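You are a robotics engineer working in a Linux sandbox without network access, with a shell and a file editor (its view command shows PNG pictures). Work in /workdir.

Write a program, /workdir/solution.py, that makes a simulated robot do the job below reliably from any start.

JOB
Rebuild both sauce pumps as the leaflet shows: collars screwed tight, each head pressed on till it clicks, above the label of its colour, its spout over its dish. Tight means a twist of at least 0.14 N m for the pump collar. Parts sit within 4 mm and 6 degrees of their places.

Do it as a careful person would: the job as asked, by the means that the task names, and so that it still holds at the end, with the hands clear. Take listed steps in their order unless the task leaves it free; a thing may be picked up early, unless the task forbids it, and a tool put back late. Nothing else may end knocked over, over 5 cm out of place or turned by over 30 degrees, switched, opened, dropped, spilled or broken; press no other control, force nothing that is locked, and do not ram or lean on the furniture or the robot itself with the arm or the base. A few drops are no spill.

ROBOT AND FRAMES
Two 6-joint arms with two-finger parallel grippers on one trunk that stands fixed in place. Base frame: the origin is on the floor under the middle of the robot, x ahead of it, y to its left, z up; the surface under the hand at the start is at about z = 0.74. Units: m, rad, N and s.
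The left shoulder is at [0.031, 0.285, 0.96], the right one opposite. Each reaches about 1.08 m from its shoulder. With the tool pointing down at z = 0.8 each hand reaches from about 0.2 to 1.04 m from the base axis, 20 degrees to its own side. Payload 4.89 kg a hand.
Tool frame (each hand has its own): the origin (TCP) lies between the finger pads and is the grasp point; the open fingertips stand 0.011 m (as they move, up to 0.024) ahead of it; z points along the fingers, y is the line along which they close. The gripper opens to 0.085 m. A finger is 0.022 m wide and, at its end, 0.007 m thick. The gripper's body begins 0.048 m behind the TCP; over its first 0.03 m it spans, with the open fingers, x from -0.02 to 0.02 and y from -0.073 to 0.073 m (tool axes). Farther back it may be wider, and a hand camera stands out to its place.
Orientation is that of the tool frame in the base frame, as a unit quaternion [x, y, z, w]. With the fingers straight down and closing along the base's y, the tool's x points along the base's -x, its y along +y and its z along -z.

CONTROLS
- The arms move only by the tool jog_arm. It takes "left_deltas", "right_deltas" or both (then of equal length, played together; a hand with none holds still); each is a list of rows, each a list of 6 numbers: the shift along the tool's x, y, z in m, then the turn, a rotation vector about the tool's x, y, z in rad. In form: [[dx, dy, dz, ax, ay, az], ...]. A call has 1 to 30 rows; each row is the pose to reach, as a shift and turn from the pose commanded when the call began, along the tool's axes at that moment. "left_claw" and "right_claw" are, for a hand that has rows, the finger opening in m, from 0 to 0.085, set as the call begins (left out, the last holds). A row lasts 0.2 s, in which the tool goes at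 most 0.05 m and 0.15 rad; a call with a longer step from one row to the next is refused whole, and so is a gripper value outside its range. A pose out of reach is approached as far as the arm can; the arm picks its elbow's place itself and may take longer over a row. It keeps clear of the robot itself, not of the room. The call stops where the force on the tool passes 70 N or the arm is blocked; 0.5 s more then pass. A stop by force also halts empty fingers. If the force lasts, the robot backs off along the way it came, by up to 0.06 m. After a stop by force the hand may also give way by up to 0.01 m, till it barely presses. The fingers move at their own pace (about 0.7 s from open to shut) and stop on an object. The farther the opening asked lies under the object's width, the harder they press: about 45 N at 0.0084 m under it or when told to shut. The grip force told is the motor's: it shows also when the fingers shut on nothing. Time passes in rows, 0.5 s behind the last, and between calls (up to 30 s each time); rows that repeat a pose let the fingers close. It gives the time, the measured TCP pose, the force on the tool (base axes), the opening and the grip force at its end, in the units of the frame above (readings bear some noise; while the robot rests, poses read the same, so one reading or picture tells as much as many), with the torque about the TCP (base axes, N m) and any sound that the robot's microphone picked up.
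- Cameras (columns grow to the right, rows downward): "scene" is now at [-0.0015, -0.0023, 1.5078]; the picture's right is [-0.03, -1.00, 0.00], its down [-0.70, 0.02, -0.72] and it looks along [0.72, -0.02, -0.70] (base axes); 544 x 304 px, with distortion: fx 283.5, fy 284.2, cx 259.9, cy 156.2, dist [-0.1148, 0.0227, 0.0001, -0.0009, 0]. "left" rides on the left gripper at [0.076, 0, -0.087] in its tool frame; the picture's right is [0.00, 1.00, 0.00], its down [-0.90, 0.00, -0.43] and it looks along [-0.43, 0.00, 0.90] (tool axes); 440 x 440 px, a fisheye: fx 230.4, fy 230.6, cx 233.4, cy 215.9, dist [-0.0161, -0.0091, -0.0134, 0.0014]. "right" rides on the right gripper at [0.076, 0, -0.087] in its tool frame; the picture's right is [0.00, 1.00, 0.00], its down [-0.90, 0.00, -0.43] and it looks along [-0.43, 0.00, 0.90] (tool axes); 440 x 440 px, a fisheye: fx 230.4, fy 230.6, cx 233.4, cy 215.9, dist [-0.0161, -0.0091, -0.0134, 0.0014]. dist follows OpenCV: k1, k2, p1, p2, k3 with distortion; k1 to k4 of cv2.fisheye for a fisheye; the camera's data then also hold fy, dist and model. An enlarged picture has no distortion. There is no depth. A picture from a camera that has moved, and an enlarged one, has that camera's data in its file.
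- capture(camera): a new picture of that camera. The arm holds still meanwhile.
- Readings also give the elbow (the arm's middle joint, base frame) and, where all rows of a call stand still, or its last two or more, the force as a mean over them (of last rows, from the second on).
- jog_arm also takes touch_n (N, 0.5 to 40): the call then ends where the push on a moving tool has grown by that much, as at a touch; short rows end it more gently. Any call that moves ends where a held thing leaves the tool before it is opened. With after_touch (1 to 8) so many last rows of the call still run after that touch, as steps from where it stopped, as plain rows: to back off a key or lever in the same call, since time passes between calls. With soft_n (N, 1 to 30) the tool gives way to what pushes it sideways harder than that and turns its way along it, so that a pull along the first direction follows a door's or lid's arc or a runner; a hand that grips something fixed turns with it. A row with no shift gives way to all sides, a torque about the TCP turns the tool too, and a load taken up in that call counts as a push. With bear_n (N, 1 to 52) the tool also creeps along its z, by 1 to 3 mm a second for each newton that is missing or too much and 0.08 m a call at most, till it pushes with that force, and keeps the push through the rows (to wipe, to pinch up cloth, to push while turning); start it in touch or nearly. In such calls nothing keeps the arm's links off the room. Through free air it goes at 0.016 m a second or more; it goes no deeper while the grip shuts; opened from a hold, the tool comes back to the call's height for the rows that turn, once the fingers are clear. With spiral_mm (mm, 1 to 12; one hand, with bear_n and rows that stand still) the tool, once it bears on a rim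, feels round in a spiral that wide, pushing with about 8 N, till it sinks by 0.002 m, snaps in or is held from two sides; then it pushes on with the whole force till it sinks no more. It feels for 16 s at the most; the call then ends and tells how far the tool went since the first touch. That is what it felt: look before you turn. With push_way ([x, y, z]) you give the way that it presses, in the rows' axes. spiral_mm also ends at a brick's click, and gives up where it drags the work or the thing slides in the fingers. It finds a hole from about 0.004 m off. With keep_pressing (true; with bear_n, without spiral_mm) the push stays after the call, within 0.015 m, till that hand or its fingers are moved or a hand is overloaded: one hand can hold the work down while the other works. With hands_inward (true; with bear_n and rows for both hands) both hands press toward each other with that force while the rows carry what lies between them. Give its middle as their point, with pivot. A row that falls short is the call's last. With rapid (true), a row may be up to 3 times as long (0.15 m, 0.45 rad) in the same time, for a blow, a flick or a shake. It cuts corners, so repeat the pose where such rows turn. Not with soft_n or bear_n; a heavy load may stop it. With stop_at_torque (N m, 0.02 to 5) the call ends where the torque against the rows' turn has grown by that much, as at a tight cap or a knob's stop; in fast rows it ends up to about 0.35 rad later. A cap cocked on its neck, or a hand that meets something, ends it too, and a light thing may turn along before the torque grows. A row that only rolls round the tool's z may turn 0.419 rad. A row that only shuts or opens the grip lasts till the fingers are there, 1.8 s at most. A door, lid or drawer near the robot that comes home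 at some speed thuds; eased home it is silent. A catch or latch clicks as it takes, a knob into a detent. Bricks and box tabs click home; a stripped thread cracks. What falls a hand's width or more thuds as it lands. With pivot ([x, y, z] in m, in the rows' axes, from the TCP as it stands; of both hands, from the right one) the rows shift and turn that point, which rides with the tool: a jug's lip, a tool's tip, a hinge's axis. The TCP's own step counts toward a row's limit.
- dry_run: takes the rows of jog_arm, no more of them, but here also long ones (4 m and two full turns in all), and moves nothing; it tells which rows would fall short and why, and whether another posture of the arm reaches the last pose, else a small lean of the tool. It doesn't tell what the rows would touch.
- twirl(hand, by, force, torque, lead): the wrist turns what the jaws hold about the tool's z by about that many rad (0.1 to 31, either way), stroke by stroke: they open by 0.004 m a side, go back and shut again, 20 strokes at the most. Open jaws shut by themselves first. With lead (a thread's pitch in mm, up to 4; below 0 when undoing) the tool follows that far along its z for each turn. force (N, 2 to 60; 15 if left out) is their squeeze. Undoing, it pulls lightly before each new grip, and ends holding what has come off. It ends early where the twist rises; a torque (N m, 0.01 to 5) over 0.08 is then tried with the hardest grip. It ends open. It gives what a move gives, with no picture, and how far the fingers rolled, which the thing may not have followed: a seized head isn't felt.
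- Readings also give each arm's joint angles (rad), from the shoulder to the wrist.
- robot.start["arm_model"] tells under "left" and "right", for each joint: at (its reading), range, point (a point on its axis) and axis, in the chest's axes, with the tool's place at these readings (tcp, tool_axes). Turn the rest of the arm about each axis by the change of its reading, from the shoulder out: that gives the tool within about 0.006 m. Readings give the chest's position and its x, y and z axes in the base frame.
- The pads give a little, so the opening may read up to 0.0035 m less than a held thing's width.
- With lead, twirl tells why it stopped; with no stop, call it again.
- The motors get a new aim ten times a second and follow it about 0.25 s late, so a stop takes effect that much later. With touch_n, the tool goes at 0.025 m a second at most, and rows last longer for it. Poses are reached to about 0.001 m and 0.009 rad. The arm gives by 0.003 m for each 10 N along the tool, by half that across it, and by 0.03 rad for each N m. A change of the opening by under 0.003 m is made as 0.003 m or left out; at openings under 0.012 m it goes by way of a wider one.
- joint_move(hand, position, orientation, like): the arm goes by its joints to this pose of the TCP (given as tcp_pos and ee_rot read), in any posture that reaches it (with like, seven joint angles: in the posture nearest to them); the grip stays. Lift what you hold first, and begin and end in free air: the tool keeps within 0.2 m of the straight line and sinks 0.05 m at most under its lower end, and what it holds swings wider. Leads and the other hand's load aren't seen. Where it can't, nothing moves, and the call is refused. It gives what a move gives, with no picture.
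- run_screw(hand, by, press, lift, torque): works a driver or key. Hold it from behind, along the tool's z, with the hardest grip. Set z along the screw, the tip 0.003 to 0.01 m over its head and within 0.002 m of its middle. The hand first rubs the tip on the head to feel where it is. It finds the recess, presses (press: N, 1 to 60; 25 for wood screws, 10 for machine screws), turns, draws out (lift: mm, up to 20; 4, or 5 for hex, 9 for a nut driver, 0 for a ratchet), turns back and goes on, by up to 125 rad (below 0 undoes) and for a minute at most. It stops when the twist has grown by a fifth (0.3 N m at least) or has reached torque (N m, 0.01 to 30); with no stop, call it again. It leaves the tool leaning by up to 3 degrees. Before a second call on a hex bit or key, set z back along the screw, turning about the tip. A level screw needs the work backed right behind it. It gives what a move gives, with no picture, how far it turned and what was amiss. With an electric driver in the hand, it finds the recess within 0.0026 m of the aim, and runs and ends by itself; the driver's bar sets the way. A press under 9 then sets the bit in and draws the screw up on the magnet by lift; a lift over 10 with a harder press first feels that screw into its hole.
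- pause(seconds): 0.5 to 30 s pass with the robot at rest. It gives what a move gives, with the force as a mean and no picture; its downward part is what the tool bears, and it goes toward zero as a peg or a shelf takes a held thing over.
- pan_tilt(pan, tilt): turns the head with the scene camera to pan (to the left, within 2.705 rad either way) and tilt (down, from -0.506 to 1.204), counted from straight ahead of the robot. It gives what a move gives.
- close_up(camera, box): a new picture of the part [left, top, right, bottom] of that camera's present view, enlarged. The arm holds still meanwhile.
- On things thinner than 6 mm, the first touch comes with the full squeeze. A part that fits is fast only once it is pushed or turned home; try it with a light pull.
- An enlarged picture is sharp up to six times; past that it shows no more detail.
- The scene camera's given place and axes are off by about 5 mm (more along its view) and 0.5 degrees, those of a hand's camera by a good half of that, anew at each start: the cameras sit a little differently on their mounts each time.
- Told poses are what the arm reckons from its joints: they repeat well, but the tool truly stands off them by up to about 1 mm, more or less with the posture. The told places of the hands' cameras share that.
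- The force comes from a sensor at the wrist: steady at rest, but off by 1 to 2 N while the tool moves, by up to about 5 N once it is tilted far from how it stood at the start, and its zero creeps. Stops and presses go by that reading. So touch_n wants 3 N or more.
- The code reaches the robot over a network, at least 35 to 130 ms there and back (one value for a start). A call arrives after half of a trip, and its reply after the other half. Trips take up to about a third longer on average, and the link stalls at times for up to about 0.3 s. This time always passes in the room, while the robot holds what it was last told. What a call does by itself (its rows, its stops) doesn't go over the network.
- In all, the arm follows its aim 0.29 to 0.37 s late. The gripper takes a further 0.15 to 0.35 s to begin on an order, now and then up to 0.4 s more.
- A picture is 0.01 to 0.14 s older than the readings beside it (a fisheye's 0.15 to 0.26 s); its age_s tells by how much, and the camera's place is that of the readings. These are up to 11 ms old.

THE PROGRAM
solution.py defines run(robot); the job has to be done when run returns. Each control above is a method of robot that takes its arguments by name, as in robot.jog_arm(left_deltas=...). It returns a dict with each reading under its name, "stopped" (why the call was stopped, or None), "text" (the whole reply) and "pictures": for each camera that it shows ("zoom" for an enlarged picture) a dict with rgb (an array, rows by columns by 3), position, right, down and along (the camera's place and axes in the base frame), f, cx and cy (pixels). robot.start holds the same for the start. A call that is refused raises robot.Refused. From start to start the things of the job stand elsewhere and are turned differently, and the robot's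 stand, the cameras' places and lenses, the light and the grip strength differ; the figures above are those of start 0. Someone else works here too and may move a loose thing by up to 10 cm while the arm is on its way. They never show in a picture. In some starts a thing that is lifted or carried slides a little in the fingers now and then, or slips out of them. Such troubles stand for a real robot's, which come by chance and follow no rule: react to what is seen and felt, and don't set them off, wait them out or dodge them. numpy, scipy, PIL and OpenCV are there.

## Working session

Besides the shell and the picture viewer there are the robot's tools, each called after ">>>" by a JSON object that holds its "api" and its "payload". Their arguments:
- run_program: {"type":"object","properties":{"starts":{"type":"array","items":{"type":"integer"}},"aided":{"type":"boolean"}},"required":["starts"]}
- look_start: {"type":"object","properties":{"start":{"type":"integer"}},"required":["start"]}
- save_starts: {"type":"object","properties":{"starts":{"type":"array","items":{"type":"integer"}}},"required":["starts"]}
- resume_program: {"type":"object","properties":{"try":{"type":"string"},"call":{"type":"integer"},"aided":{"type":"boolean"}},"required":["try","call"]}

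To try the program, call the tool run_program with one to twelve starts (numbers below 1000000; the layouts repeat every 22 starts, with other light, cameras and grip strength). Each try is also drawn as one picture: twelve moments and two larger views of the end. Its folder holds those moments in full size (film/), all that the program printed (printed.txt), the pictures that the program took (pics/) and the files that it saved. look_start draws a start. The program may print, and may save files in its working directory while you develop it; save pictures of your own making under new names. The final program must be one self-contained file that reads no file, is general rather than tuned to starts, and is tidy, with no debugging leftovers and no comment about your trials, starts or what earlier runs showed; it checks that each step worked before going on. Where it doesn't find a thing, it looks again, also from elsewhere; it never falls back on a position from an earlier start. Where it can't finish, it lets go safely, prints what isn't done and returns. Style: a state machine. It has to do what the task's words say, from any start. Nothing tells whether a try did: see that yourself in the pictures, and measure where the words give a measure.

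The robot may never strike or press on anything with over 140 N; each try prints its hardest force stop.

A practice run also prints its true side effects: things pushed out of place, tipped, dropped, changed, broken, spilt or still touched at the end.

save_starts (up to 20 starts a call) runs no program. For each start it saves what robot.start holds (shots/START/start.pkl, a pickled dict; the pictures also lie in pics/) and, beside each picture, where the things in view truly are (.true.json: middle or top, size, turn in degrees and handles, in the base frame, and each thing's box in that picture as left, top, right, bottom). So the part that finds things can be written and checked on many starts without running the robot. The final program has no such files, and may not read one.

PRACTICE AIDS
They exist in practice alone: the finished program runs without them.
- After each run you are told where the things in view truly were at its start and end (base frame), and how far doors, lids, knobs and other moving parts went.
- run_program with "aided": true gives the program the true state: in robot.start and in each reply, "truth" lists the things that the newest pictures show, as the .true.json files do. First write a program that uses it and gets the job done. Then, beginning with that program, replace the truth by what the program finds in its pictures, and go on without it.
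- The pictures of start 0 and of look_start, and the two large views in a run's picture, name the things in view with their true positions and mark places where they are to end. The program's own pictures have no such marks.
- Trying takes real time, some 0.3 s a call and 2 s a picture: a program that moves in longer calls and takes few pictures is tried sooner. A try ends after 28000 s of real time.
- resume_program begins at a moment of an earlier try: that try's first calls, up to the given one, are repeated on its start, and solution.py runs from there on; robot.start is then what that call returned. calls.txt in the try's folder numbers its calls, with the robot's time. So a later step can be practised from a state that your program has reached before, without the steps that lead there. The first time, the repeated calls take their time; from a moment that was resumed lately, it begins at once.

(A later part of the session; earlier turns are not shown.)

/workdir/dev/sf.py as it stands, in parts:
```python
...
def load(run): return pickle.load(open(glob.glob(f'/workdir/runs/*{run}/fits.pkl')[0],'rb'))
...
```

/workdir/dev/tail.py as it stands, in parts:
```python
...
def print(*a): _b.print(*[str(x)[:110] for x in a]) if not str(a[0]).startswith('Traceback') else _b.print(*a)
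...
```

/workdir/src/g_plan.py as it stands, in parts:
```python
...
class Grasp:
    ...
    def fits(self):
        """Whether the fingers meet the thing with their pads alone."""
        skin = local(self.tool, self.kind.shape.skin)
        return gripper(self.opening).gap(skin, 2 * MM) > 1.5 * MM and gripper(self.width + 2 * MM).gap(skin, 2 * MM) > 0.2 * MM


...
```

>>> {"api": "run_program", "payload": {"starts": [22,27,29,34,35,37,38,39], "aided": true}}

```text
start 22: the program ran to its end; ended at 1386 s after 634 calls; force stops 0; side effects: none; picture: runs/019_start22/film.png
truly, at the start (base frame, m): twin pump stand middle [0.827, -0.039, 0.792], turned 85.0 degrees; pump lid middle [0.972, 0.196, 0.753], turned 162.0 degrees; pump barrel middle [0.826, 0.341, 0.809], turned 117.0 degrees; valve ball middle [0.957, 0.394, 0.748], turned -33.0 degrees; pump spring middle [0.617, 0.144, 0.765], turned -178.0 degrees; pump piston middle [0.886, 0.43, 0.784], turned 105.0 degrees; drip dish middle [0.695, 0.213, 0.748], turned -59.0 degrees; pump lid middle [0.942, -0.292, 0.753], turned 76.0 degrees; pump barrel middle [0.725, -0.225, 0.801], turned 87.0 degrees; valve ball middle [0.653, -0.18, 0.748], turned 65.0 degrees; pump spring middle [0.783, -0.544, 0.765], turned -2.0 degrees; pump piston middle [0.967, -0.455, 0.785], turned -1.0 degrees; drip dish middle [0.645, -0.418, 0.748], turned 5.0 degrees; pump collar middle [0.667, -0.047, 0.748], turned -62.0 degrees; cream pump head middle [0.715, 0.412, 0.763], turned -94.0 degrees; pump collar middle [0.807, -0.252, 0.748], turned 35.0 degrees
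truly, at the end (base frame, m): twin pump stand middle [0.786, -0.031, 0.792], turned 85.0 degrees; pump lid middle [0.754, 0.028, 0.851], turned 83.0 degrees; pump barrel middle [0.755, 0.029, 0.822], turned 174.0 degrees; pump spring middle [0.755, 0.029, 0.81], turned 135.0 degrees; pump piston middle [0.744, -0.082, 0.879], turned 85.0 degrees; drip dish middle [0.857, 0.018, 0.76], turned -110.0 degrees; pump lid middle [0.744, -0.083, 0.851], turned -96.0 degrees; pump barrel middle [0.744, -0.082, 0.822], turned -7.0 degrees; valve ball middle [0.754, 0.028, 0.775], turned 119.0 degrees; pump spring middle [0.743, -0.082, 0.81], turned 93.0 degrees; pump piston middle [0.755, 0.029, 0.879], turned 23.0 degrees; drip dish middle [0.847, -0.092, 0.76], turned -136.0 degrees; pump collar middle [0.755, 0.029, 0.879], turned -148.0 degrees; cream pump head middle [0.786, -0.088, 0.932], turned 82.0 degrees; pump collar middle [0.744, -0.082, 0.879], turned -107.0 degrees; red pump head middle [0.797, 0.026, 0.933], turned 86.0 degrees
Both pumps are rebuilt.
right arm was stopped: stopped in row 3 ; left arm was stopped: stopped in row 3 ( x3; left arm was stopped: stopped in row 7 (
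sim 1386 s, real 1348 s, 634 calls, 243 pics

start 27: the program ran to its end; ended at 889 s after 402 calls; force stops 0; side effects: none; picture: runs/019_start27/film.png
truly, at the start (base frame, m): twin pump stand middle [0.828, 0.036, 0.792], turned -97.0 degrees; pump lid middle [0.86, 0.28, 0.753], turned -89.0 degrees; pump barrel middle [0.948, 0.421, 0.801], turned 97.0 degrees; valve ball middle [0.983, 0.522, 0.748], turned 175.0 degrees; pump spring middle [0.689, 0.295, 0.765], turned 103.0 degrees; pump piston middle [0.82, 0.533, 0.749], turned -3.0 degrees; drip dish middle [0.637, 0.124, 0.748], turned 142.0 degrees; pump lid middle [1.02, -0.244, 0.753], turned -74.0 degrees; pump barrel middle [0.77, -0.13, 0.801], turned 10.0 degrees; valve ball middle [0.932, -0.382, 0.748], turned 91.0 degrees; pump spring middle [0.842, -0.247, 0.773], turned -58.0 degrees; pump piston middle [0.624, -0.229, 0.785], turned -27.0 degrees; drip dish middle [0.761, -0.219, 0.748], turned 34.0 degrees; pump collar middle [0.743, 0.233, 0.748], turned -162.0 degrees; cream pump head middle [0.631, 0.392, 0.763], turned -21.0 degrees; pump collar middle [0.647, -0.008, 0.748], turned 41.0 degrees
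truly, at the end (base frame, m): twin pump stand middle [0.81, 0.031, 0.792], turned -96.0 degrees; pump lid middle [0.852, 0.083, 0.851], turned 83.0 degrees; pump barrel middle [0.841, -0.03, 0.822], turned 82.0 degrees; pump spring middle [0.852, 0.082, 0.81], turned 107.0 degrees; pump piston middle [0.841, -0.03, 0.879], turned -80.0 degrees; drip dish middle [0.75, 0.093, 0.76], turned -45.0 degrees; pump lid middle [0.841, -0.029, 0.851], turned -97.0 degrees; pump barrel middle [0.853, 0.083, 0.822], turned -7.0 degrees; valve ball middle [0.841, -0.03, 0.775], turned 113.0 degrees; pump spring middle [0.841, -0.03, 0.81], turned -76.0 degrees; pump piston middle [0.853, 0.083, 0.879], turned -8.0 degrees; drip dish middle [0.739, -0.018, 0.76], turned 102.0 degrees; pump collar middle [0.853, 0.083, 0.879], turned -49.0 degrees; cream pump head middle [0.811, 0.087, 0.933], turned -96.0 degrees; pump collar middle [0.841, -0.03, 0.879], turned -73.0 degrees; red pump head middle [0.799, -0.025, 0.932], turned -96.0 degrees
Both pumps are rebuilt.

sim 889 s, real 904 s, 402 calls, 134 pics

start 29: the program ran to its end; ended at 1711 s after 981 calls; force stops 0; side effects: none; picture: runs/019_start29/film.png
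truly, at the start (base frame, m): twin pump stand middle [0.816, -0.016, 0.792], turned -88.0 degrees; pump lid middle [0.94, 0.2, 0.753], turned 1.0 degrees; pump barrel middle [0.632, 0.181, 0.801], turned -82.0 degrees; valve ball middle [0.769, 0.16, 0.748], turned 179.0 degrees; pump spring middle [0.944, 0.334, 0.751], turned -116.0 degrees; pump piston middle [0.992, 0.37, 0.784], turned -123.0 degrees; drip dish middle [0.643, 0.063, 0.748], turned 43.0 degrees; pump lid middle [0.903, -0.218, 0.753], turned -104.0 degrees; pump barrel middle [0.655, -0.338, 0.801], turned -119.0 degrees; valve ball middle [0.935, -0.482, 0.748], turned -174.0 degrees; pump spring middle [0.606, -0.028, 0.765], turned -54.0 degrees; pump piston middle [0.658, -0.477, 0.785], turned 150.0 degrees; drip dish middle [0.662, -0.183, 0.748], turned -53.0 degrees; pump collar middle [0.757, 0.445, 0.748], turned -155.0 degrees; cream pump head middle [0.754, 0.428, 0.765], turned -54.0 degrees; pump collar middle [0.922, -0.4, 0.748], turned -97.0 degrees
truly, at the end (base frame, m): twin pump stand middle [0.81, -0.016, 0.792], turned -89.0 degrees; pump lid middle [0.846, 0.04, 0.851], turned -88.0 degrees; pump barrel middle [0.847, 0.039, 0.822], turned -88.0 degrees; valve ball middle [0.847, 0.039, 0.775], turned 106.0 degrees; pump spring middle [0.849, -0.07, 0.81], turned -64.0 degrees; pump piston middle [0.847, 0.039, 0.879], turned -136.0 degrees; drip dish middle [0.742, 0.038, 0.76], turned -169.0 degrees; pump lid middle [0.849, -0.071, 0.851], turned 91.0 degrees; pump barrel middle [0.849, -0.07, 0.822], turned -89.0 degrees; valve ball middle [0.849, -0.071, 0.775], turned -143.0 degrees; pump spring middle [0.847, 0.039, 0.81], turned -92.0 degrees; pump piston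 middle [0.873, -0.163, 0.749], turned 10.0 degrees; drip dish middle [0.746, -0.074, 0.76], turned 158.0 degrees; pump collar middle [0.756, 0.445, 0.748], turned -155.0 degrees; cream pump head middle [0.644, 0.123, 0.761], turned -30.0 degrees; pump collar middle [0.922, -0.4, 0.748], turned -97.0 degrees
Not done: piston of the right pump, collar of the left pump, collar of the right pump, cream head of the left 
left arm was stopped: stopped in row 11 ; right arm was stopped: stopped in row 3 ; right arm was stopped: stopped in row 15; there is no way to fit piston of rig x7; piston is not where it was; there is no way to fit piston of rig; piston is not where it was x4; there is no way to fit piston of rig; piston is not where it was
sim 1711 s, real 1350 s, 981 calls, 460 pics

start 34: the program ran to its end; ended at 1304 s after 760 calls; force stops 0; side effects: none; picture: runs/019_start34/film.png
truly, at the start (base frame, m): twin pump stand middle [0.884, -0.075, 0.792], turned 4.0 degrees; pump lid middle [0.977, 0.13, 0.753], turned 13.0 degrees; pump barrel middle [0.69, 0.196, 0.801], turned -165.0 degrees; valve ball middle [0.747, 0.332, 0.748], turned -37.0 degrees; pump spring middle [0.875, 0.103, 0.765], turned 156.0 degrees; pump piston middle [0.932, 0.414, 0.784], turned -40.0 degrees; drip dish middle [0.703, -0.143, 0.748], turned -20.0 degrees; pump lid middle [0.917, -0.299, 0.753], turned -24.0 degrees; pump barrel middle [0.818, -0.44, 0.809], turned -74.0 degrees; valve ball middle [0.887, -0.458, 0.756], turned -36.0 degrees; pump spring middle [1.118, -0.394, 0.765], turned 22.0 degrees; pump piston middle [0.799, -0.605, 0.785], turned -13.0 degrees; drip dish middle [0.791, 0.112, 0.748], turned 131.0 degrees; pump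 collar middle [0.705, 0.093, 0.748], turned 9.0 degrees; cream pump head middle [0.743, 0.274, 0.765], turned 90.0 degrees; pump collar middle [0.728, -0.566, 0.748], turned 1.0 degrees
truly, at the end (base frame, m): twin pump stand middle [0.786, -0.078, 0.792], turned 4.0 degrees; pump lid middle [1.005, 0.036, 0.753], turned 179.0 degrees; pump barrel middle [0.69, 0.196, 0.801], turned -165.0 degrees; valve ball middle [0.747, 0.332, 0.748], turned -37.0 degrees; pump spring middle [0.8, 0.115, 0.765], turned 95.0 degrees; pump piston middle [0.932, 0.414, 0.784], turned -40.0 degrees; drip dish middle [0.846, -0.14, 0.76], turned 30.0 degrees; pump lid middle [0.727, -0.046, 0.851], turned 4.0 degrees; pump barrel middle [0.818, -0.44, 0.809], turned -74.0 degrees; valve ball middle [0.887, -0.458, 0.756], turned -36.0 degrees; pump spring middle [1.118, -0.394, 0.765], turned 22.0 degrees; pump piston middle [0.799, -0.605, 0.785], turned -13.0 degrees; drip dish middle [0.734, -0.148, 0.76], turned 59.0 degrees; pump collar middle [0.705, 0.093, 0.748], turned 9.0 degrees; cream pump head middle [0.743, 0.274, 0.765], turned 90.0 degrees; pump collar middle [0.728, -0.566, 0.748], turned 1.0 degrees
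Not done: lid of the right pump, barrel of the left pump, barrel of the right pump, ball of the left pump, bal
left arm was stopped: stopped in row 14 ; there is no way to fit lid of right  x7; fingers meet something near lid; lid is not in fingers x3; there is no way to fit lid of right ; lid is not where it was; there is no way to fit lid of right 
sim 1304 s, real 1053 s, 760 calls, 369 pics

start 35: the program ran to its end; ended at 958 s after 408 calls; force stops 0; side effects: none; picture: runs/019_start35/film.png
truly, at the start (base frame, m): twin pump stand middle [0.907, 0.087, 0.792], turned 95.0 degrees; pump lid middle [0.969, 0.368, 0.753], turned -165.0 degrees; pump barrel middle [0.743, 0.566, 0.801], turned 148.0 degrees; valve ball middle [0.629, 0.191, 0.748], turned -18.0 degrees; pump spring middle [0.759, 0.466, 0.773], turned 108.0 degrees; pump piston middle [0.662, 0.294, 0.784], turned 144.0 degrees; drip dish middle [0.803, -0.111, 0.748], turned 172.0 degrees; pump lid middle [0.749, -0.465, 0.753], turned -112.0 degrees; pump barrel middle [0.743, 0.006, 0.801], turned -149.0 degrees; valve ball middle [0.675, -0.216, 0.748], turned -2.0 degrees; pump spring middle [0.747, -0.216, 0.751], turned -8.0 degrees; pump piston middle [0.887, -0.128, 0.784], turned 151.0 degrees; drip dish middle [0.683, -0.158, 0.748], turned 93.0 degrees; pump collar middle [0.729, 0.203, 0.748], turned -173.0 degrees; cream pump head middle [0.881, 0.254, 0.763], turned -87.0 degrees; pump collar middle [0.671, 0.062, 0.748], turned 47.0 degrees
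truly, at the end (base frame, m): twin pump stand middle [0.808, 0.108, 0.792], turned 96.0 degrees; pump lid middle [0.766, 0.16, 0.851], turned 95.0 degrees; pump barrel middle [0.778, 0.049, 0.822], turned 94.0 degrees; valve ball middle [0.766, 0.161, 0.775], turned 24.0 degrees; pump spring middle [0.778, 0.049, 0.81], turned 70.0 degrees; pump piston middle [0.778, 0.05, 0.879], turned 117.0 degrees; drip dish middle [0.879, 0.06, 0.76], turned -151.0 degrees; pump lid middle [0.777, 0.048, 0.851], turned -85.0 degrees; pump barrel middle [0.766, 0.161, 0.822], turned 95.0 degrees; valve ball middle [0.777, 0.049, 0.775], turned 19.0 degrees; pump spring middle [0.767, 0.161, 0.81], turned -61.0 degrees; pump piston middle [0.767, 0.161, 0.879], turned -178.0 degrees; drip dish middle [0.867, 0.17, 0.76], turned 130.0 degrees; pump collar middle [0.778, 0.049, 0.879], turned -126.0 degrees; cream pump head middle [0.82, 0.054, 0.934], turned 96.0 degrees; pump collar middle [0.766, 0.161, 0.879], turned -144.0 degrees
Both pumps are rebuilt.

sim 958 s, real 1008 s, 408 calls, 138 pics

start 37: the program ran to its end; ended at 942 s after 407 calls; force stops 0; side effects: none; picture: runs/019_start37/film.png
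truly, at the start (base frame, m): twin pump stand middle [0.867, 0.005, 0.792], turned -9.0 degrees; pump lid middle [0.895, 0.529, 0.753], turned -40.0 degrees; pump barrel middle [0.964, 0.196, 0.801], turned -58.0 degrees; pump spring middle [0.972, 0.25, 0.765], turned 159.0 degrees; pump piston middle [0.845, 0.162, 0.784], turned 16.0 degrees; drip dish middle [0.638, 0.125, 0.748], turned 45.0 degrees; pump lid middle [0.802, -0.211, 0.753], turned -96.0 degrees; pump barrel middle [0.804, -0.35, 0.809], turned -56.0 degrees; valve ball middle [0.622, -0.262, 0.748], turned 24.0 degrees; pump spring middle [0.648, -0.399, 0.751], turned 89.0 degrees; pump piston middle [1.06, -0.231, 0.784], turned -81.0 degrees; drip dish middle [0.684, -0.235, 0.748], turned 17.0 degrees; pump collar middle [0.751, 0.476, 0.748], turned 92.0 degrees; cream pump head middle [0.777, 0.303, 0.771], turned 34.0 degrees; pump collar middle [0.627, 0.021, 0.748], turned -112.0 degrees; red pump head middle [0.674, -0.119, 0.763], turned 175.0 degrees
truly, at the end (base frame, m): twin pump stand middle [0.795, 0.039, 0.792], turned -10.0 degrees; pump lid middle [0.856, 0.065, 0.851], turned -11.0 degrees; pump barrel middle [0.856, 0.066, 0.822], turned -99.0 degrees; pump spring middle [0.746, 0.084, 0.81], turned 153.0 degrees; pump piston middle [0.745, 0.084, 0.879], turned -60.0 degrees; drip dish middle [0.839, -0.036, 0.76], turned -175.0 degrees; pump lid middle [0.746, 0.084, 0.851], turned 169.0 degrees; pump barrel middle [0.746, 0.084, 0.822], turned -13.0 degrees; valve ball middle [0.746, 0.084, 0.775], turned 42.0 degrees; pump spring middle [0.857, 0.065, 0.81], turned 33.0 degrees; pump piston middle [0.856, 0.066, 0.879], turned -64.0 degrees; drip dish middle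 [0.728, -0.017, 0.76], turned -83.0 degrees; pump collar middle [0.746, 0.084, 0.879], turned -115.0 degrees; cream pump head middle [0.738, 0.043, 0.933], turned -10.0 degrees; pump collar middle [0.856, 0.066, 0.879], turned -60.0 degrees; red pump head middle [0.85, 0.024, 0.933], turned -8.0 degrees
Both pumps are rebuilt.

sim 942 s, real 991 s, 407 calls, 136 pics

start 38: the program ran to its end; ended at 2234 s after 1065 calls; force stops 0; side effects: twin ball garlic on the floor; twin piston garlic on the floor; twin barrel hot on the floor; twin spring hot on the floor; twin collar hot on the floor; picture: runs/019_start38/film.png
truly, at the start (base frame, m): twin pump stand middle [0.916, -0.083, 0.792], turned 171.0 degrees; pump lid middle [0.902, 0.115, 0.753], turned -92.0 degrees; pump barrel middle [0.676, 0.17, 0.801], turned -35.0 degrees; valve ball middle [0.688, 0.295, 0.748], turned 87.0 degrees; pump spring middle [0.771, 0.232, 0.773], turned 8.0 degrees; pump piston middle [0.827, 0.258, 0.792], turned 157.0 degrees; drip dish middle [0.732, -0.1, 0.748], turned 71.0 degrees; pump lid middle [0.934, -0.306, 0.753], turned 41.0 degrees; pump barrel middle [0.721, -0.427, 0.801], turned 145.0 degrees; pump spring middle [0.852, -0.593, 0.765], turned 177.0 degrees; pump piston middle [0.742, -0.585, 0.784], turned -35.0 degrees; drip dish middle [0.783, 0.1, 0.748], turned 35.0 degrees; pump collar middle [1.087, 0.212, 0.748], turned 104.0 degrees; cream pump head middle [0.722, 0.364, 0.763], turned -93.0 degrees; pump collar middle [0.688, -0.294, 0.748], turned -149.0 degrees; red pump head middle [0.728, -0.32, 0.763], turned -68.0 degrees
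truly, at the end (base frame, m): twin pump stand middle [0.772, -0.104, 0.792], turned -176.0 degrees; pump lid middle [0.719, -0.145, 0.851], turned -176.0 degrees; pump barrel middle [0.841, -0.113, 0.896], turned 19.0 degrees; pump spring middle [0.838, -0.118, 0.886], turned 53.0 degrees; pump piston middle [0.554, -0.111, 0.021], turned -91.0 degrees; drip dish middle [0.711, -0.042, 0.76], turned 180.0 degrees; pump lid middle [0.831, -0.137, 0.851], turned 4.0 degrees; pump barrel middle [0.481, -0.118, 0.018], turned -55.0 degrees; pump spring middle [0.477, -0.119, 0.017], turned -97.0 degrees; pump piston middle [0.852, -0.08, 0.942], turned 11.0 degrees; drip dish middle [0.824, -0.035, 0.76], turned 97.0 degrees; pump collar middle [0.852, -0.081, 0.942], turned 2.0 degrees; cream pump head middle [0.722, 0.364, 0.763], turned -93.0 degrees; pump collar middle [0.544, -0.112, 0.021], turned -84.0 degrees; red pump head middle [0.728, -0.32, 0.763], turned -68.0 degrees
Not done: collar of the right pump, cream head of the left pump, red head of the right pump
collar of right pump sits askew; place for collar of right pump i; collar is not in fingers; collar is not where it was x7; right arm was stopped: stopped in row 7 ; collar is not where it was; there is no way to fit collar of rig; collar is not where it was; there is no way to fit collar of rig x2; collar does not go down; collar of right pump comes no nearer; collar is not in fingers
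sim 2234 s, real 2285 s, 1065 calls, 466 pics

start 39: the program ran to its end; ended at 937 s after 421 calls; force stops 0; side effects: none; picture: runs/019_start39/film.png
truly, at the start (base frame, m): twin pump stand middle [0.852, -0.044, 0.792], turned -93.0 degrees; pump lid middle [0.998, 0.359, 0.753], turned 162.0 degrees; pump barrel middle [0.817, 0.191, 0.801], turned -62.0 degrees; valve ball middle [0.798, 0.4, 0.748], turned -135.0 degrees; pump spring middle [0.829, 0.247, 0.773], turned -65.0 degrees; pump piston middle [0.901, 0.173, 0.784], turned 163.0 degrees; drip dish middle [0.677, -0.021, 0.748], turned -128.0 degrees; pump lid middle [0.832, -0.259, 0.753], turned -90.0 degrees; pump barrel middle [0.962, -0.339, 0.801], turned -113.0 degrees; valve ball middle [0.654, -0.434, 0.748], turned -39.0 degrees; pump spring middle [0.82, -0.347, 0.773], turned -23.0 degrees; pump piston middle [0.68, -0.13, 0.785], turned -30.0 degrees; drip dish middle [0.664, 0.09, 0.748], turned -164.0 degrees; pump collar middle [0.691, 0.209, 0.748], turned -149.0 degrees; cream pump head middle [0.703, 0.35, 0.765], turned 23.0 degrees; pump collar middle [0.943, -0.256, 0.748], turned 135.0 degrees
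truly, at the end (base frame, m): twin pump stand middle [0.808, 0.004, 0.792], turned -94.0 degrees; pump lid middle [0.848, 0.057, 0.851], turned 85.0 degrees; pump barrel middle [0.848, 0.057, 0.822], turned -95.0 degrees; pump spring middle [0.849, 0.057, 0.81], turned -76.0 degrees; pump piston middle [0.849, 0.057, 0.879], turned -157.0 degrees; drip dish middle [0.737, -0.046, 0.76], turned -12.0 degrees; pump lid middle [0.84, -0.054, 0.851], turned -95.0 degrees; pump barrel middle [0.84, -0.053, 0.822], turned -97.0 degrees; valve ball middle [0.84, -0.054, 0.775], turned -16.0 degrees; pump spring middle [0.841, -0.053, 0.81], turned 22.0 degrees; pump piston middle [0.84, -0.053, 0.879], turned -37.0 degrees; drip dish middle [0.746, 0.065, 0.76], turned -18.0 degrees; pump collar middle [0.848, 0.057, 0.879], turned -47.0 degrees; cream pump head middle [0.807, 0.061, 0.934], turned -96.0 degrees; pump collar middle [0.84, -0.053, 0.879], turned 7.0 degrees; red pump head middle [0.798, -0.05, 0.932], turned -94.0 degrees
Both pumps are rebuilt.

sim 937 s, real 951 s, 421 calls, 147 pics
```

```bash
cd /workdir && grep -n "SETBACK\|TROUBLE" runs/019_start38/log.txt | cut -c1-150 | head -30; cat dev/lg.sh dev/tl.sh
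```

```text
474:  ?? SETBACK the collar of the right pump sits askew
490:  !! TROUBLE Trouble('the place for the collar of the right pump is not to be seen')
491:  ?? SETBACK the place for the collar of the right pump is not to be seen
502:  !! TROUBLE Trouble('the collar is not in the fingers')
503:  ?? SETBACK the collar is not in the fingers
609:  !! TROUBLE Trouble('the collar is not where it was')
610:  ?? SETBACK the collar is not where it was
642:  !! TROUBLE Trouble('the collar is not where it was')
643:  ?? SETBACK the collar is not where it was
665:  !! TROUBLE Trouble('the collar is not where it was')
666:  ?? SETBACK the collar is not where it was
693:  !! TROUBLE Trouble('the collar is not where it was')
694:  ?? SETBACK the collar is not where it was
715:  !! TROUBLE Trouble('the collar is not where it was')
716:  ?? SETBACK the collar is not where it was
740:  !! TROUBLE Trouble('the collar is not where it was')
741:  ?? SETBACK the collar is not where it was
764:  !! TROUBLE Trouble('the collar is not where it was')
765:  ?? SETBACK the collar is not where it was
795:  !! TROUBLE Trouble('the right arm was stopped: stopped in row 7 (right hand): the held thing left the tool; the commanded pose is now the measur
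796:  ?? SETBACK the right arm was stopped: stopped in row 7 (right hand): the held thing left the tool; the commanded pose is now the measured one
817:  !! TROUBLE Trouble('the collar is not where it was')
818:  ?? SETBACK the collar is not where it was
840:  !! TROUBLE Trouble('there is no way to fit the collar of the right pump')
841:  ?? SETBACK there is no way to fit the collar of the right pump
860:  !! TROUBLE Trouble('the collar is not where it was')
861:  ?? SETBACK the collar is not where it was
884:  !! TROUBLE Trouble('there is no way to fit the collar of the right pump')
885:  ?? SETBACK there is no way to fit the collar of the right pump
905:  !! TROUBLE Trouble('there is no way to fit the collar of the right pump')
#!/bin/bash
# lg.sh RUN PATTERN [lines after=20] [occurrence=1] [lines before=0]: compact excerpt of a log
f=$(ls -d /workdir/runs/*$1)/log.txt; n=$(grep -n -E "$2" $f | sed -n "${4:-1}p" | cut -d: -f1)
sed -n "$((n-${5:-0})),\$p" $f | grep -v -E "jog_a . n[0-9]+ +\[.*w[0-9.]+ *$" | grep -v -E "^(CHOOSE|AIM|GRIP|CARRY|RELEASE|INSERT|INSPECT)" | head -${3:-20} | sed -E "s/ \(real [0-9]+\)//; s/^ +//; s/jog_a //; s/stopped in row ([0-9]+) \([a-z ]+\): the force on the tool.*/TOUCH/; s/'(left|right)_claw': //; s/'touch_n': /t/; s/ T \[[^]]*\]//; s/ pump//; s/ cost.*//" | cut -c1-${W:-165}
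#!/bin/bash
# tl.sh RUN from-pattern occurrence lines : timeline of drops, surveys, plans
f=$(ls -d /workdir/runs/*$1)/log.txt; n=$(grep -n -E "$2" $f | sed -n "${3:-1}p" | cut -d: -f1)
sed -n "$n,\$p" $f | grep -E "DROP|found:|TROUBLE|^APPROACH" | head -${4:-12} | sed -E "s/ \(real [0-9]+\)//; s/^ +//; s/ of the (left|right) pump//g; s/ pump//g; s/pump //g; s/valve ball \[[^]]*\] tilt [0-9]+(; |$)//g; s/APPROACH/A/; s/TROUBLE Trouble//" | cut -c1-${W:-230}
```

```bash
cd /workdir && n=$(grep -n "SETBACK" runs/019_start38/log.txt | head -1 | cut -d: -f1); sed -n "$((n-62)),$((n+30))p" runs/019_start38/log.txt | cut -c1-230
```

```text
    fit172 piston [242] m0.58 n100 d [0.4 -0.0 -0.4] [0.1 -0.5 0.0] at [842.5 -129.3 155.1] err[0.1 0.1 0.6] yaw 4.8/-30.0 tilt 0.7/1
    fit173 piston [242] m0.60 n100 d [0.6 -0.0 -0.7] [0.1 -0.5 0.0] at [842.4 -129.3 155.4] err[-0.0 0.1 0.9] yaw 4.8/-30.0 tilt 0.8/1
    fit174 barrel [240, 242] m0.39 n149 d [-0.1 -0.1 0.2] [-0.1 0.0 0.1] at [842.4 -128.2 21.2] err[0.3 0.9 0.2] yaw 79.0/-11.0 tilt 0.1/0
INSERT 487s (real 447) 
      #243 491s jog_a r n10 {'touch_n': 6.0} [842.2 -127.6 921.4] F [-0.1 -0.3 0.7] T [0.04 -0.04 0.01] w11.6/24 stopped in row 10 (right hand): the force on the tool change 
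RELEASE 491s (real 453) 
      #244 492s jog_a r n1 {'right_claw': 0.024} [842.1 -127.6 921.3] F [0.1 -0.3 0.3] T [0.04 0.00 0.01] w23.7/0  
      #245 494s jog_a r n4  [842.4 -127.6 971.5] F [-0.1 -0.2 -0.3] T [0.05 -0.02 -0.01] w23.7/0  
INSPECT 494s (real 455) 
    fit175 piston [246] m0.58 n60 d [-0.4 -0.2 1.1] [-0.1 -0.2 -0.0] at [841.3 -127.7 95.9] err[-0.6 0.3 1.4] yaw 4.8/-30.0 tilt 0.1/0
CHOOSE 494s (real 456) 
APPROACH 494s (real 456) piston left pitch 0 at [829 257 747] -> piston of the right pump [730 -110 835] cost 0.18
      #247 495s jog_a l n1 {'left_claw': 0.024} [448.3 620.8 1117.5] F [-0.2 -1.7 -0.6] T [0.25 -0.03 0.00] w24.4/0  
      #248 499s jog_a r n17  [450.0 -619.9 1120.6] F [0.1 0.2 -0.3] T [-0.04 0.00 -0.01] w23.7/0  
      #249 503s jog_a l n16  [827.3 257.8 882.3] F [0.2 -0.9 -0.5] T [0.15 0.02 -0.01] w24.4/0  
    fit176 piston [250] m0.66 n126 d [-1.4 -0.2 0.3] [0.1 0.1 0.0] at [827.4 256.6 7.7] err[0.3 -1.4 0.2] yaw -0.0/157.0 tilt 0.2/0
GRIP 503s (real 461) 
      #251 507s jog_a l n9 {'touch_n': 6.0} [827.4 256.3 834.5] F [0.2 -1.3 -0.3] T [0.21 0.02 0.02] w24.4/0  
      #252 508s jog_a l n1 {'left_claw': 0.007} [827.4 256.4 834.5] F [0.7 -1.3 -0.2] T [0.20 0.10 0.01] w12.0/25  
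      #253 509s jog_a l n3  [827.3 256.6 869.9] F [0.9 -1.6 -1.6] T [0.26 0.13 -0.02] w12.0/25  
CARRY 509s (real 464) 
      #254 516s jog_a l n18  [731.0 -140.5 990.8] F [0.9 -1.3 -1.2] T [0.21 0.13 0.00] w12.0/25  
    fit177 barrel [255] m0.47 n94 d [-1.4 -0.2 -0.1] [-0.0 0.0 -0.1] at [730.0 -109.1 20.9] err[-0.0 -1.1 -0.1] yaw 80.1/170.0 tilt 0.0/0
AIM 516s (real 472) 
      #256 518s jog_a l n3  [730.3 -109.6 981.0] F [0.4 -1.5 -1.2] T [0.22 0.03 -0.01] w12.0/25  
    fit178 piston [257] m0.61 n102 d [0.6 -0.0 0.4] [0.1 -0.0 -0.0] at [729.2 -109.8 154.2] err[-0.5 -1.5 -0.3] yaw -25.1/132.0 tilt 0.5/1
    fit179 piston [257] m0.61 n102 d [0.8 -0.0 0.2] [0.1 -0.1 0.0] at [729.2 -109.7 154.4] err[-0.6 -1.4 -0.1] yaw -25.1/132.0 tilt 0.5/1
    fit180 piston [257] m0.61 n102 d [0.8 -0.0 0.2] [0.1 -0.1 0.0] at [729.2 -109.8 154.3] err[-0.6 -1.5 -0.2] yaw -25.1/132.0 tilt 0.5/1
    fit181 barrel [255, 257] m0.42 n149 d [-0.1 0.0 0.0] [-0.0 0.0 -0.1] at [729.9 -109.2 21.0] err[-0.1 -1.2 0.0] yaw 80.0/170.0 tilt 0.0/0
INSERT 518s (real 473) 
      #258 522s jog_a l n10 {'touch_n': 6.0} [730.2 -108.6 921.4] F [0.2 -1.6 0.3] T [0.24 -0.03 0.00] w12.0/24 stopped in row 10 (left hand): the force on the tool changed 
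RELEASE 522s (real 477) 
      #259 523s jog_a l n1 {'left_claw': 0.024} [730.1 -108.6 921.3] F [0.0 -1.6 -0.9] T [0.25 -0.01 0.00] w23.7/0  
      #260 525s jog_a l n4  [730.3 -109.0 971.5] F [0.0 -1.8 0.3] T [0.27 0.01 -0.02] w23.7/0  
INSPECT 525s (real 480) 
    fit182 piston [261] m0.63 n60 d [-0.1 -0.1 0.9] [-0.1 0.0 0.0] at [729.9 -108.5 95.5] err[-0.3 -1.4 1.0] yaw -25.5/132.0 tilt 0.2/0
CHOOSE 525s (real 480) 
APPROACH 525s (real 481) collar right pitch 0 at [690 -294 739] -> collar of the right pump [730 -110 878] cost 0.22
      #262 530s jog_a l n21  [449.5 620.0 1119.0] F [1.2 -1.9 -0.9] T [0.30 0.15 -0.02] w23.7/0  
      #263 534s jog_a r n14  [690.0 -294.6 814.1] F [-0.3 -0.4 -0.2] T [0.06 -0.08 -0.01] w23.7/0  
      #264 535s jog_a r n1 {'right_claw': 0.054000000000000006} [689.9 -294.7 814.2] F [-0.5 -0.4 0.0] T [0.05 -0.10 -0.01] w53.6/0  
    fit183 collar [265] m0.44 n164 d [-0.9 -0.2 -0.1] [-0.2 -0.1 0.0] at [688.7 -294.0 -0.9] err[0.6 -0.0 -0.4] yaw 0.0/-149.0 tilt 0.1/0
GRIP 535s (real 486) 
      #266 539s jog_a r n9 {'touch_n': 6.0} [689.3 -294.1 765.3] F [0.0 -0.1 0.3] T [0.02 -0.04 0.02] w53.6/0  
      #267 540s jog_a r n1 {'right_claw': 0.037000000000000005} [689.3 -294.1 765.4] F [0.0 -0.3 0.3] T [0.05 -0.04 0.02] w40.4/17  
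      #268 542s jog_a r n4  [723.7 -294.3 800.3] F [-0.6 -0.1 -0.5] T [0.01 -0.12 -0.02] w40.4/16  
CARRY 542s (real 490) 
      #269 550s jog_a r n20  [730.4 -140.8 971.9] F [-0.2 -0.1 0.2] T [0.03 -0.06 0.01] w40.4/16  
    fit184 piston [270] m0.55 n64 d [-0.2 1.8 0.3] [-0.0 -0.2 -0.0] at [730.3 -106.7 95.3] err[0.2 0.4 0.8] yaw -25.5/132.0 tilt 0.2/0
AIM 550s (real 502) 
      #271 552s jog_a r n3  [729.9 -106.2 961.4] F [0.2 -0.5 -0.4] T [0.06 0.01 0.01] w40.4/18  
    fit185 collar [272] m0.51 n108 d [0.6 -0.1 0.2] [0.0 -0.0 -0.0] at [729.9 -105.8 195.7] err[0.9 0.3 -0.8] yaw -25.4/-175.0 tilt 0.3/0
    fit186 collar [272] m0.53 n108 d [1.5 -0.0 -0.9] [-0.0 -0.2 -0.0] at [729.6 -104.9 196.7] err[0.6 1.1 0.2] yaw -25.4/-175.0 tilt 0.4/0
    fit187 collar [272] m0.56 n108 d [0.9 -0.1 -0.2] [0.0 -0.9 0.0] at [729.8 -105.6 196.1] err[0.7 0.6 -0.4] yaw -25.4/-175.0 tilt 1.1/0
    fit188 piston [270, 272] m0.52 n75 d [-0.0 0.0 0.3] [0.0 -0.0 0.0] at [730.2 -106.6 95.3] err[0.2 0.4 0.8] yaw -25.5/132.0 tilt 0.1/0
INSERT 552s (real 505) 
      #273 556s jog_a r n10 {'touch_n': 6.0} [730.2 -107.8 903.0] F [-0.1 -0.5 0.9] T [0.02 -0.03 0.02] w40.4/17 stopped in row 10 (right hand): the force on the tool change 
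RELEASE 556s (real 509) 
      #274 557s jog_a r n1 {'right_claw': 0.054000000000000006} [730.2 -107.7 903.1] F [-0.2 -0.6 0.2] T [0.09 -0.06 0.03] w54.0/0  
      #275 558s jog_a r n4  [730.1 -107.7 952.6] F [-0.1 0.1 -0.4] T [-0.01 -0.04 0.00] w54.0/0  
INSPECT 558s (real 512) 
    fit189 collar [276] m0.45 n131 d [0.2 1.5 2.4] [-0.1 -0.2 -0.0] at [730.1 -105.7 139.5] err[0.1 1.3 2.0] yaw -24.9/-175.0 tilt 0.3/0
  ?? SETBACK the collar of the right pump sits askew
CHOOSE 558s (real 513) 
APPROACH 558s (real 513) collar right pitch 0 at [730 -106 879] -> collar of the right pump [730 -110 878] cost 0.50
      #277 561s jog_a r n8  [730.1 -105.8 955.7] F [-0.2 -0.5 -0.2] T [0.07 -0.05 0.00] w54.0/0  
    fit190 collar [278] m0.40 n133 d [-0.7 -0.6 0.4] [0.1 -0.0 -0.0] at [729.4 -106.3 139.9] err[-0.6 0.7 2.4] yaw -24.9/-175.0 tilt 0.4/0
GRIP 561s (real 515) 
      #279 565s jog_a r n8 {'touch_n': 6.0} [729.0 -106.8 905.9] F [0.1 -0.3 0.4] T [0.04 -0.02 0.02] w54.0/0  
      #280 566s jog_a r n1 {'right_claw': 0.037000000000000005} [729.0 -106.8 906.1] F [-0.1 -0.3 2.7] T [0.04 0.00 0.05] w42.0/24  
      #281 568s jog_a r n4  [728.4 -106.6 960.8] F [0.0 -0.3 -1.6] T [0.06 -0.01 0.00] w42.0/24  
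CARRY 568s (real 521) 
      #282 584s jog_a r n22  [729.9 -80.2 972.6] F [-2.5 -2.6 1.2] T [0.01 0.18 -0.10] w42.0/23  
    fit191 piston [283] m0.08 n69 d [-3.4 -3.8 -0.0] [-0.9 0.8 0.0] at [723.7 -109.3 95.0] err[-5.4 -27.9 -64.5] yaw -25.5/-112.0 tilt 1.2/16
      #284 585s jog_a r n4  [700.4 -110.1 1000.3] F [-0.5 0.2 -1.4] T [0.02 -0.09 0.00] w41.6/22  
    fit192 piston [283, 285] m0.11 n129 d [-3.6 -3.5 -0.0] [-1.0 0.3 0.0] at [724.3 -109.3 95.0] err[23.9 0.3 -89.5] yaw -25.5/-113.0 tilt 1.0/9
      #286 587s jog_a r n4  [760.0 -110.3 1001.7] F [0.1 -0.1 -1.5] T [-0.01 -0.01 0.01] w41.6/22  
    fit193 piston [283, 285, 287] m0.10 n190 d [-3.5 -3.4 -0.0] [-0.8 1.1 -0.0] at [723.5 -108.5 95.0] err[-35.5 1.7 -90.5] yaw -25.5/-113.0 tilt 1.3/8
  !! TROUBLE Trouble('the place for the collar of the right pump is not to be seen')
  ?? SETBACK the place for the collar of the right pump is not to be seen
RECOVER 587s (real 580) collar right pitch 0 at [729 -106 880] -> collar of the right pump [730 -110 878] cost 0.50
      #288 589s pause r n0 {'seconds': 1.0} [759.9 -110.3 1001.7] F [-0.3 0.0 -1.7] T [-0.01 -0.07 0.01] w41.6/22  
CARRY 589s (real 582) 
AIM 589s (real 582) 
      #289 605s jog_a r n23  [728.0 -105.6 931.1] F [-6.6 1.2 7.3] T [-0.06 -0.01 -0.05] w40.0/19  
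    fit194 collar [290] m0.08 n109 d [-0.2 0.1 -0.1] [0.0 0.0 0.0] at [728.7 -105.5 165.6] err[18.7 -8.5 -26.9] yaw -25.3/177.0 tilt 0.6/47
    fit195 collar [290] m0.12 n109 d [-2.8 0.0 -0.8] [0.0 2.3 -0.0] at [730.7 -106.5 166.2] err[20.9 -9.6 -26.3] yaw -25.3/177.0 tilt 1.7/47
    fit196 collar [290] m0.13 n107 d [-3.1 0.0 -6.1] [-0.0 -5.5 -0.0] at [732.3 -107.2 171.6] err[21.5 -9.8 -20.9] yaw -25.3/177.0 tilt 6.1/47
INSERT 605s (real 626) 
      #291 607s jog_a r n5 {'touch_n': 6.0} [729.5 -106.6 922.1] F [0.1 -0.5 -0.3] T [0.08 0.01 -0.01] w46.0/0 stopped in row 3 (right hand): the force on the tool changed 
  !! TROUBLE Trouble('the collar is not in the fingers')
  ?? SETBACK the collar is not in the fingers
RECOVER 607s (real 632) collar right pitch 0 at [729 -106 880] -> None [729 -106 880] cost 0.50
```

```bash
cd /workdir && ls runs/019_start38 && grep -n " stand \[\| lid \[" runs/019_start38/log.txt | head -24 | cut -c1-200; python3 - <<'E'
import pickle
d=pickle.load(open('/workdir/runs/019_start38/fits.pkl','rb'))
f=d['fits'][189]
for t in f['truth']: print(t)
E
```

```text
calls.txt
film
film.png
fits.pkl
log.txt
pics
printed.txt
solution.py
36:    fit9 stand [51] m0.43 n169 d [-0.4 0.0 -0.5] [-0.1 0.0 -0.0] at [917.0 -83.3 0.2] err[1.0 -0.2 0.7] yaw 170.4/171.0 tilt 0.1/0
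51:    fit10 stand [85] m0.45 n200 d [-1.0 0.1 -0.4] [0.0 0.0 0.0] at [791.4 -82.9 -0.2] err[0.4 0.1 0.3] yaw 169.9/170.0 tilt 0.1/0
63:    fit12 stand [93] m0.44 n207 d [-0.2 1.8 -0.1] [-0.0 0.0 -0.0] at [791.3 -84.6 -0.1] err[0.2 -1.7 0.4] yaw 169.9/170.0 tilt 0.0/0
69:    fit16 stand [93, 95] m0.45 n250 d [-0.0 -0.0 -0.1] [-0.0 0.0 -0.0] at [791.3 -84.6 -0.1] err[0.2 -1.7 0.4] yaw 169.9/170.0 tilt 0.0/0
89:    fit19 stand [108] m0.41 n150 d [0.1 -1.9 -0.1] [0.0 0.0 -0.1] at [791.4 -82.7 -0.1] err[0.4 0.3 0.4] yaw 169.8/170.0 tilt 0.0/0
95:    fit23 stand [108, 110] m0.38 n182 d [-0.0 0.0 -0.1] [-0.1 -0.0 -0.1] at [791.3 -82.7 -0.2] err[0.3 0.3 0.3] yaw 169.8/170.0 tilt 0.1/0
107:    fit25 lid [117] m0.63 n126 d [-1.0 0.0 0.2] [-0.0 0.1 -0.1] at [934.9 -305.4 0.7] err[0.8 0.6 0.7] yaw 41.0/41.0 tilt 0.6/0
114:    fit26 stand [122] m0.49 n170 d [-0.6 -0.1 -0.1] [-0.0 0.0 0.0] at [792.0 -82.8 -0.2] err[1.0 0.2 0.3] yaw 169.8/170.0 tilt 0.1/0
117:    fit27 lid [124] m0.52 n103 d [0.2 0.1 0.2] [-0.0 -0.0 -0.1] at [840.3 -127.6 116.4] err[-0.7 0.3 0.4] yaw -10.3/-10.0 tilt 0.2/1
118:    fit28 lid [124] m0.55 n103 d [0.5 0.1 0.1] [-0.1 -0.3 -0.2] at [840.2 -127.6 116.5] err[-0.9 0.3 0.5] yaw -10.2/-10.0 tilt 0.4/1
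119:    fit29 lid [124] m0.47 n104 d [-0.1 0.1 0.4] [-0.0 0.0 0.0] at [840.6 -127.7 116.3] err[-0.4 0.2 0.3] yaw -10.4/-10.0 tilt 0.2/1
120:    fit30 stand [122, 124] m0.49 n216 d [0.1 -0.1 -0.2] [-0.0 0.1 0.1] at [791.9 -82.7 -0.2] err[0.8 0.3 0.3] yaw 169.9/170.0 tilt 0.1/0
127:    fit31 lid [128] m0.39 n126 d [-0.3 -0.3 0.7] [-0.2 -0.1 -0.0] at [840.4 -128.8 99.5] err[-0.6 0.3 1.5] yaw -9.9/-10.0 tilt 0.3/0
133:    fit32 lid [132] m0.65 n126 d [-1.2 0.1 -0.2] [0.3 0.3 0.0] at [902.9 113.4 -0.2] err[0.8 -1.6 -0.2] yaw 87.9/-92.0 tilt 0.4/0
140:    fit33 stand [137] m0.46 n72 d [-0.1 1.6 -0.2] [0.0 0.0 0.0] at [791.6 -84.4 -0.2] err[0.6 -1.4 0.3] yaw 169.9/170.0 tilt 0.0/0
143:    fit34 lid [139] m0.56 n104 d [0.3 0.1 0.4] [-0.1 0.0 0.1] at [730.0 -109.6 116.9] err[-0.0 -1.7 -0.1] yaw -10.2/170.0 tilt 0.4/1
144:    fit35 lid [139] m0.57 n104 d [0.3 0.1 0.5] [-0.1 0.0 0.1] at [729.9 -109.6 116.9] err[-0.1 -1.7 -0.1] yaw -10.2/170.0 tilt 0.3/1
145:    fit36 lid [139] m0.56 n104 d [0.3 0.1 0.5] [-0.1 -0.0 0.1] at [730.0 -109.6 116.9] err[-0.0 -1.7 -0.1] yaw -10.2/170.0 tilt 0.3/1
146:    fit37 stand [137, 139] m0.47 n117 d [0.0 0.0 -0.1] [-0.0 0.0 -0.1] at [791.7 -84.5 -0.0] err[0.7 -1.5 0.5] yaw 169.8/170.0 tilt 0.1/0
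153:    fit38 lid [143] m0.44 n126 d [-1.0 -0.1 2.1] [0.1 0.6 0.1] at [729.2 -110.1 99.7] err[-0.7 -1.1 1.7] yaw -10.1/170.0 tilt 0.6/0
168:    fit42 lid [152] m0.39 n143 d [0.4 2.0 -0.2] [-0.0 0.0 -0.1] at [841.0 -128.7 97.8] err[-0.0 0.3 -0.2] yaw -10.1/-10.0 tilt 0.0/0
180:    fit52 lid [152, 154] m0.41 n198 d [-0.1 0.1 -0.2] [-0.0 0.0 0.1] at [840.9 -128.6 97.8] err[-0.1 0.4 -0.2] yaw -10.0/-10.0 tilt 0.0/0
202:    fit59 lid [165] m0.39 n144 d [0.6 2.1 -0.5] [-0.0 -0.0 0.3] at [730.2 -108.1 97.5] err[0.2 0.9 -0.5] yaw -9.8/170.0 tilt 0.0/0
214:    fit69 lid [165, 167] m0.34 n200 d [-0.0 0.3 0.0] [-0.0 0.0 -0.1] at [730.3 -107.8 98.0] err[0.3 1.2 0.0] yaw -9.9/170.0 tilt 0.0/0
{'name': 'twin pump stand', 'centre': [0.791, -0.083, 0.792], 'size': [0.224, 0.207, 0.105], 'yaw': 170.0, 'tilt': 0, 'foot_top_z': [0.74, 0.845]}
{'name': 'pump lid', 'centre': [0.73, -0.108, 0.851], 'size': [0.104, 0.128, 0.026], 'yaw': 170.0, 'tilt': 0, 'foot_top_z': [0.838, 0.864]}
{'name': 'pump barrel', 'centre': [0.842, -0.128, 0.822], 'size': [0.036, 0.036, 0.122], 'yaw': -11.0, 'tilt': 0, 'foot_top_z': [0.761, 0.883]}
{'name': 'valve ball', 'centre': [0.729, -0.107, 0.775], 'size': [0.016, 0.016, 0.016], 'yaw': 36.0, 'tilt': 2, 'foot_top_z': [0.767, 0.783]}
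{'name': 'pump spring', 'centre': [0.841, -0.128, 0.81], 'size': [0.023, 0.023, 0.05], 'yaw': 15.0, 'tilt': 0, 'foot_top_z': [0.785, 0.835]}
{'name': 'pump piston', 'centre': [0.73, -0.107, 0.879], 'size': [0.023, 0.023, 0.089], 'yaw': 131.0, 'tilt': 0, 'foot_top_z': [0.835, 0.924]}
{'name': 'drip dish', 'centre': [0.748, -0.008, 0.76], 'size': [0.052, 0.05, 0.017], 'yaw': 166.0, 'tilt': 0, 'foot_top_z': [0.752, 0.769]}
{'name': 'pump lid', 'centre': [0.841, -0.129, 0.851], 'size': [0.104, 0.128, 0.026], 'yaw': -10.0, 'tilt': 0, 'foot_top_z': [0.838, 0.864]}
{'name': 'pump barrel', 'centre': [0.73, -0.107, 0.822], 'size': [0.036, 0.036, 0.122], 'yaw': 170.0, 'tilt': 0, 'foot_top_z': [0.761, 0.883]}
{'name': 'pump spring', 'centre': [0.731, -0.107, 0.81], 'size': [0.023, 0.023, 0.05], 'yaw': 149.0, 'tilt': 0, 'foot_top_z': [0.785, 0.835]}
{'name': 'pump piston', 'centre': [0.842, -0.128, 0.879], 'size': [0.023, 0.023, 0.089], 'yaw': -30.0, 'tilt': 0, 'foot_top_z': [0.835, 0.924]}
{'name': 'drip dish', 'centre': [0.858, -0.028, 0.76], 'size': [0.052, 0.05, 0.017], 'yaw': 83.0, 'tilt': 0, 'foot_top_z': [0.752, 0.769]}
{'name': 'pump collar', 'centre': [1.087, 0.212, 0.748], 'size': [0.042, 0.042, 0.017], 'yaw': 104.0, 'tilt': 0, 'foot_top_z': [0.74, 0.757]}
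{'name': 'cream pump head', 'centre': [0.722, 0.364, 0.763], 'size': [0.04, 0.124, 0.046], 'yaw': -93.0, 'tilt': 0, 'foot_top_z': [0.74, 0.786]}
{'name': 'pump collar', 'centre': [0.73, -0.107, 0.886], 'size': [0.042, 0.042, 0.017], 'yaw': -175.0, 'tilt': 0, 'foot_top_z': [0.878, 0.895]}
{'name': 'red pump head', 'centre': [0.728, -0.32, 0.763], 'size': [0.04, 0.124, 0.046], 'yaw': -68.0, 'tilt': 0, 'foot_top_z': [0.74, 0.786]}
```

```bash
cd /workdir && W=260 dev/tl.sh 019_start34 "held thing" 1 14; echo; W=260 dev/tl.sh 019_start29 "held thing" 1 18
```

```text
!! ('the left arm was stopped: stopped in row 14 (left hand): the held thing left the tool; the commanded pose is now the measured one')
found: red head [740 -299 763] 0.62 FALSE; cream head [687 234 763] 0.57 FALSE | true: lid [1005 36 753] tilt 180; cream head [743 274 765] tilt 2 MISSED
A 319s spring left pitch 0 at [877 101 740] -> None [800 115 740] cost 0.09
!! ('there is no way to fit the lid')
found: red head [740 -300 763] 0.58 FALSE; barrel [881 222 809] 0.34 FALSE; cream head [688 234 763] 0.57 FALSE | true: lid [1005 36 753] tilt 180; barrel [818 -440 809] tilt 0 MISSED; cream head [743 274 765] tilt 2 MISSED
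!! ('there is no way to fit the lid')
found: red head [740 -299 763] 0.59 FALSE; barrel [883 219 809] 0.37 FALSE; cream head [690 234 763] 0.60 FALSE | true: lid [1005 36 753] tilt 180; barrel [818 -440 809] tilt 0 MISSED; cream head [743 274 765] tilt 2 MISSED
!! ('there is no way to fit the lid')
found: red head [740 -299 763] 0.63 FALSE; cream head [688 235 764] 0.59 FALSE | true: lid [1005 36 753] tilt 180; cream head [743 274 765] tilt 2 MISSED
!! ('there is no way to fit the lid')
found: red head [740 -299 763] 0.62 FALSE; cream head [687 234 764] 0.58 FALSE | true: lid [1005 36 753] tilt 180; cream head [743 274 765] tilt 2 MISSED
!! ('there is no way to fit the lid')
found: red head [740 -299 763] 0.60 FALSE; cream head [688 234 763] 0.60 FALSE; ball [1011 -755 748] 0.27 FALSE | true: lid [1005 36 753] tilt 180; valve ball [887 -458 756] tilt 0 MISSED; cream head [743 274 765] tilt 2 MISSED
!! ('there is no way to fit the lid')

!! ('the left arm was stopped: stopped in row 11 (left hand): the held thing left the tool; the commanded pose is now the measured one')
found: red head [982 -321 763] 0.62 FALSE; dish [670 33 748] 0.52 lying; spring [945 334 751] 0.45 lying | true: spring [944 334 751] tilt 90
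A 159s dish left pitch 0 at [662 -182 740] -> dish [745 -73 753] cost 0.37
A 206s dish right pitch -126 at [670 33 757] -> None [706 -215 827] cost 9.21
A 229s dish right pitch 0 at [670 32 741] -> dish [742 38 752] cost 0.34
A 263s lid right pitch 0 at [903 -218 740] -> lid [848 -71 838] cost 0.16
!! ('the right arm was stopped: stopped in row 3 (right hand): the held thing left the tool; the commanded pose is now the measured one')
found: red head [983 -321 764] 0.58 FALSE; spring [944 333 752] 0.43 lying | true: spring [944 334 751] tilt 90
A 330s lid left pitch -10 at [940 201 741] -> lid [845 41 838] cost 0.31
A 372s lid right pitch 0 at [902 -217 741] -> lid [848 -71 838] cost 0.23
A 411s barrel right pitch 0 at [655 -338 740] -> barrel [848 -71 762] cost 0.34
A 440s barrel left pitch -10 at [634 182 740] -> barrel [845 41 762] cost 0.33
A 474s ball left pitch 0 at [770 157 740] -> ball [845 41 768] cost 0.94
A 505s ball right pitch 0 at [934 -482 740] -> ball [848 -71 768] cost 1.21
A 540s spring left pitch -10 at [607 -28 740] -> spring [845 41 786] cost 0.47
A 576s spring left pitch 60 at [967 323 752] -> None [695 175 740] cost 3.37
A 600s spring right pitch -10 at [694 176 740] -> spring [848 -71 786] cost 0.54
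A 639s piston right pitch 0 at [659 -476 739] -> piston [848 -71 836] cost 0.25
```

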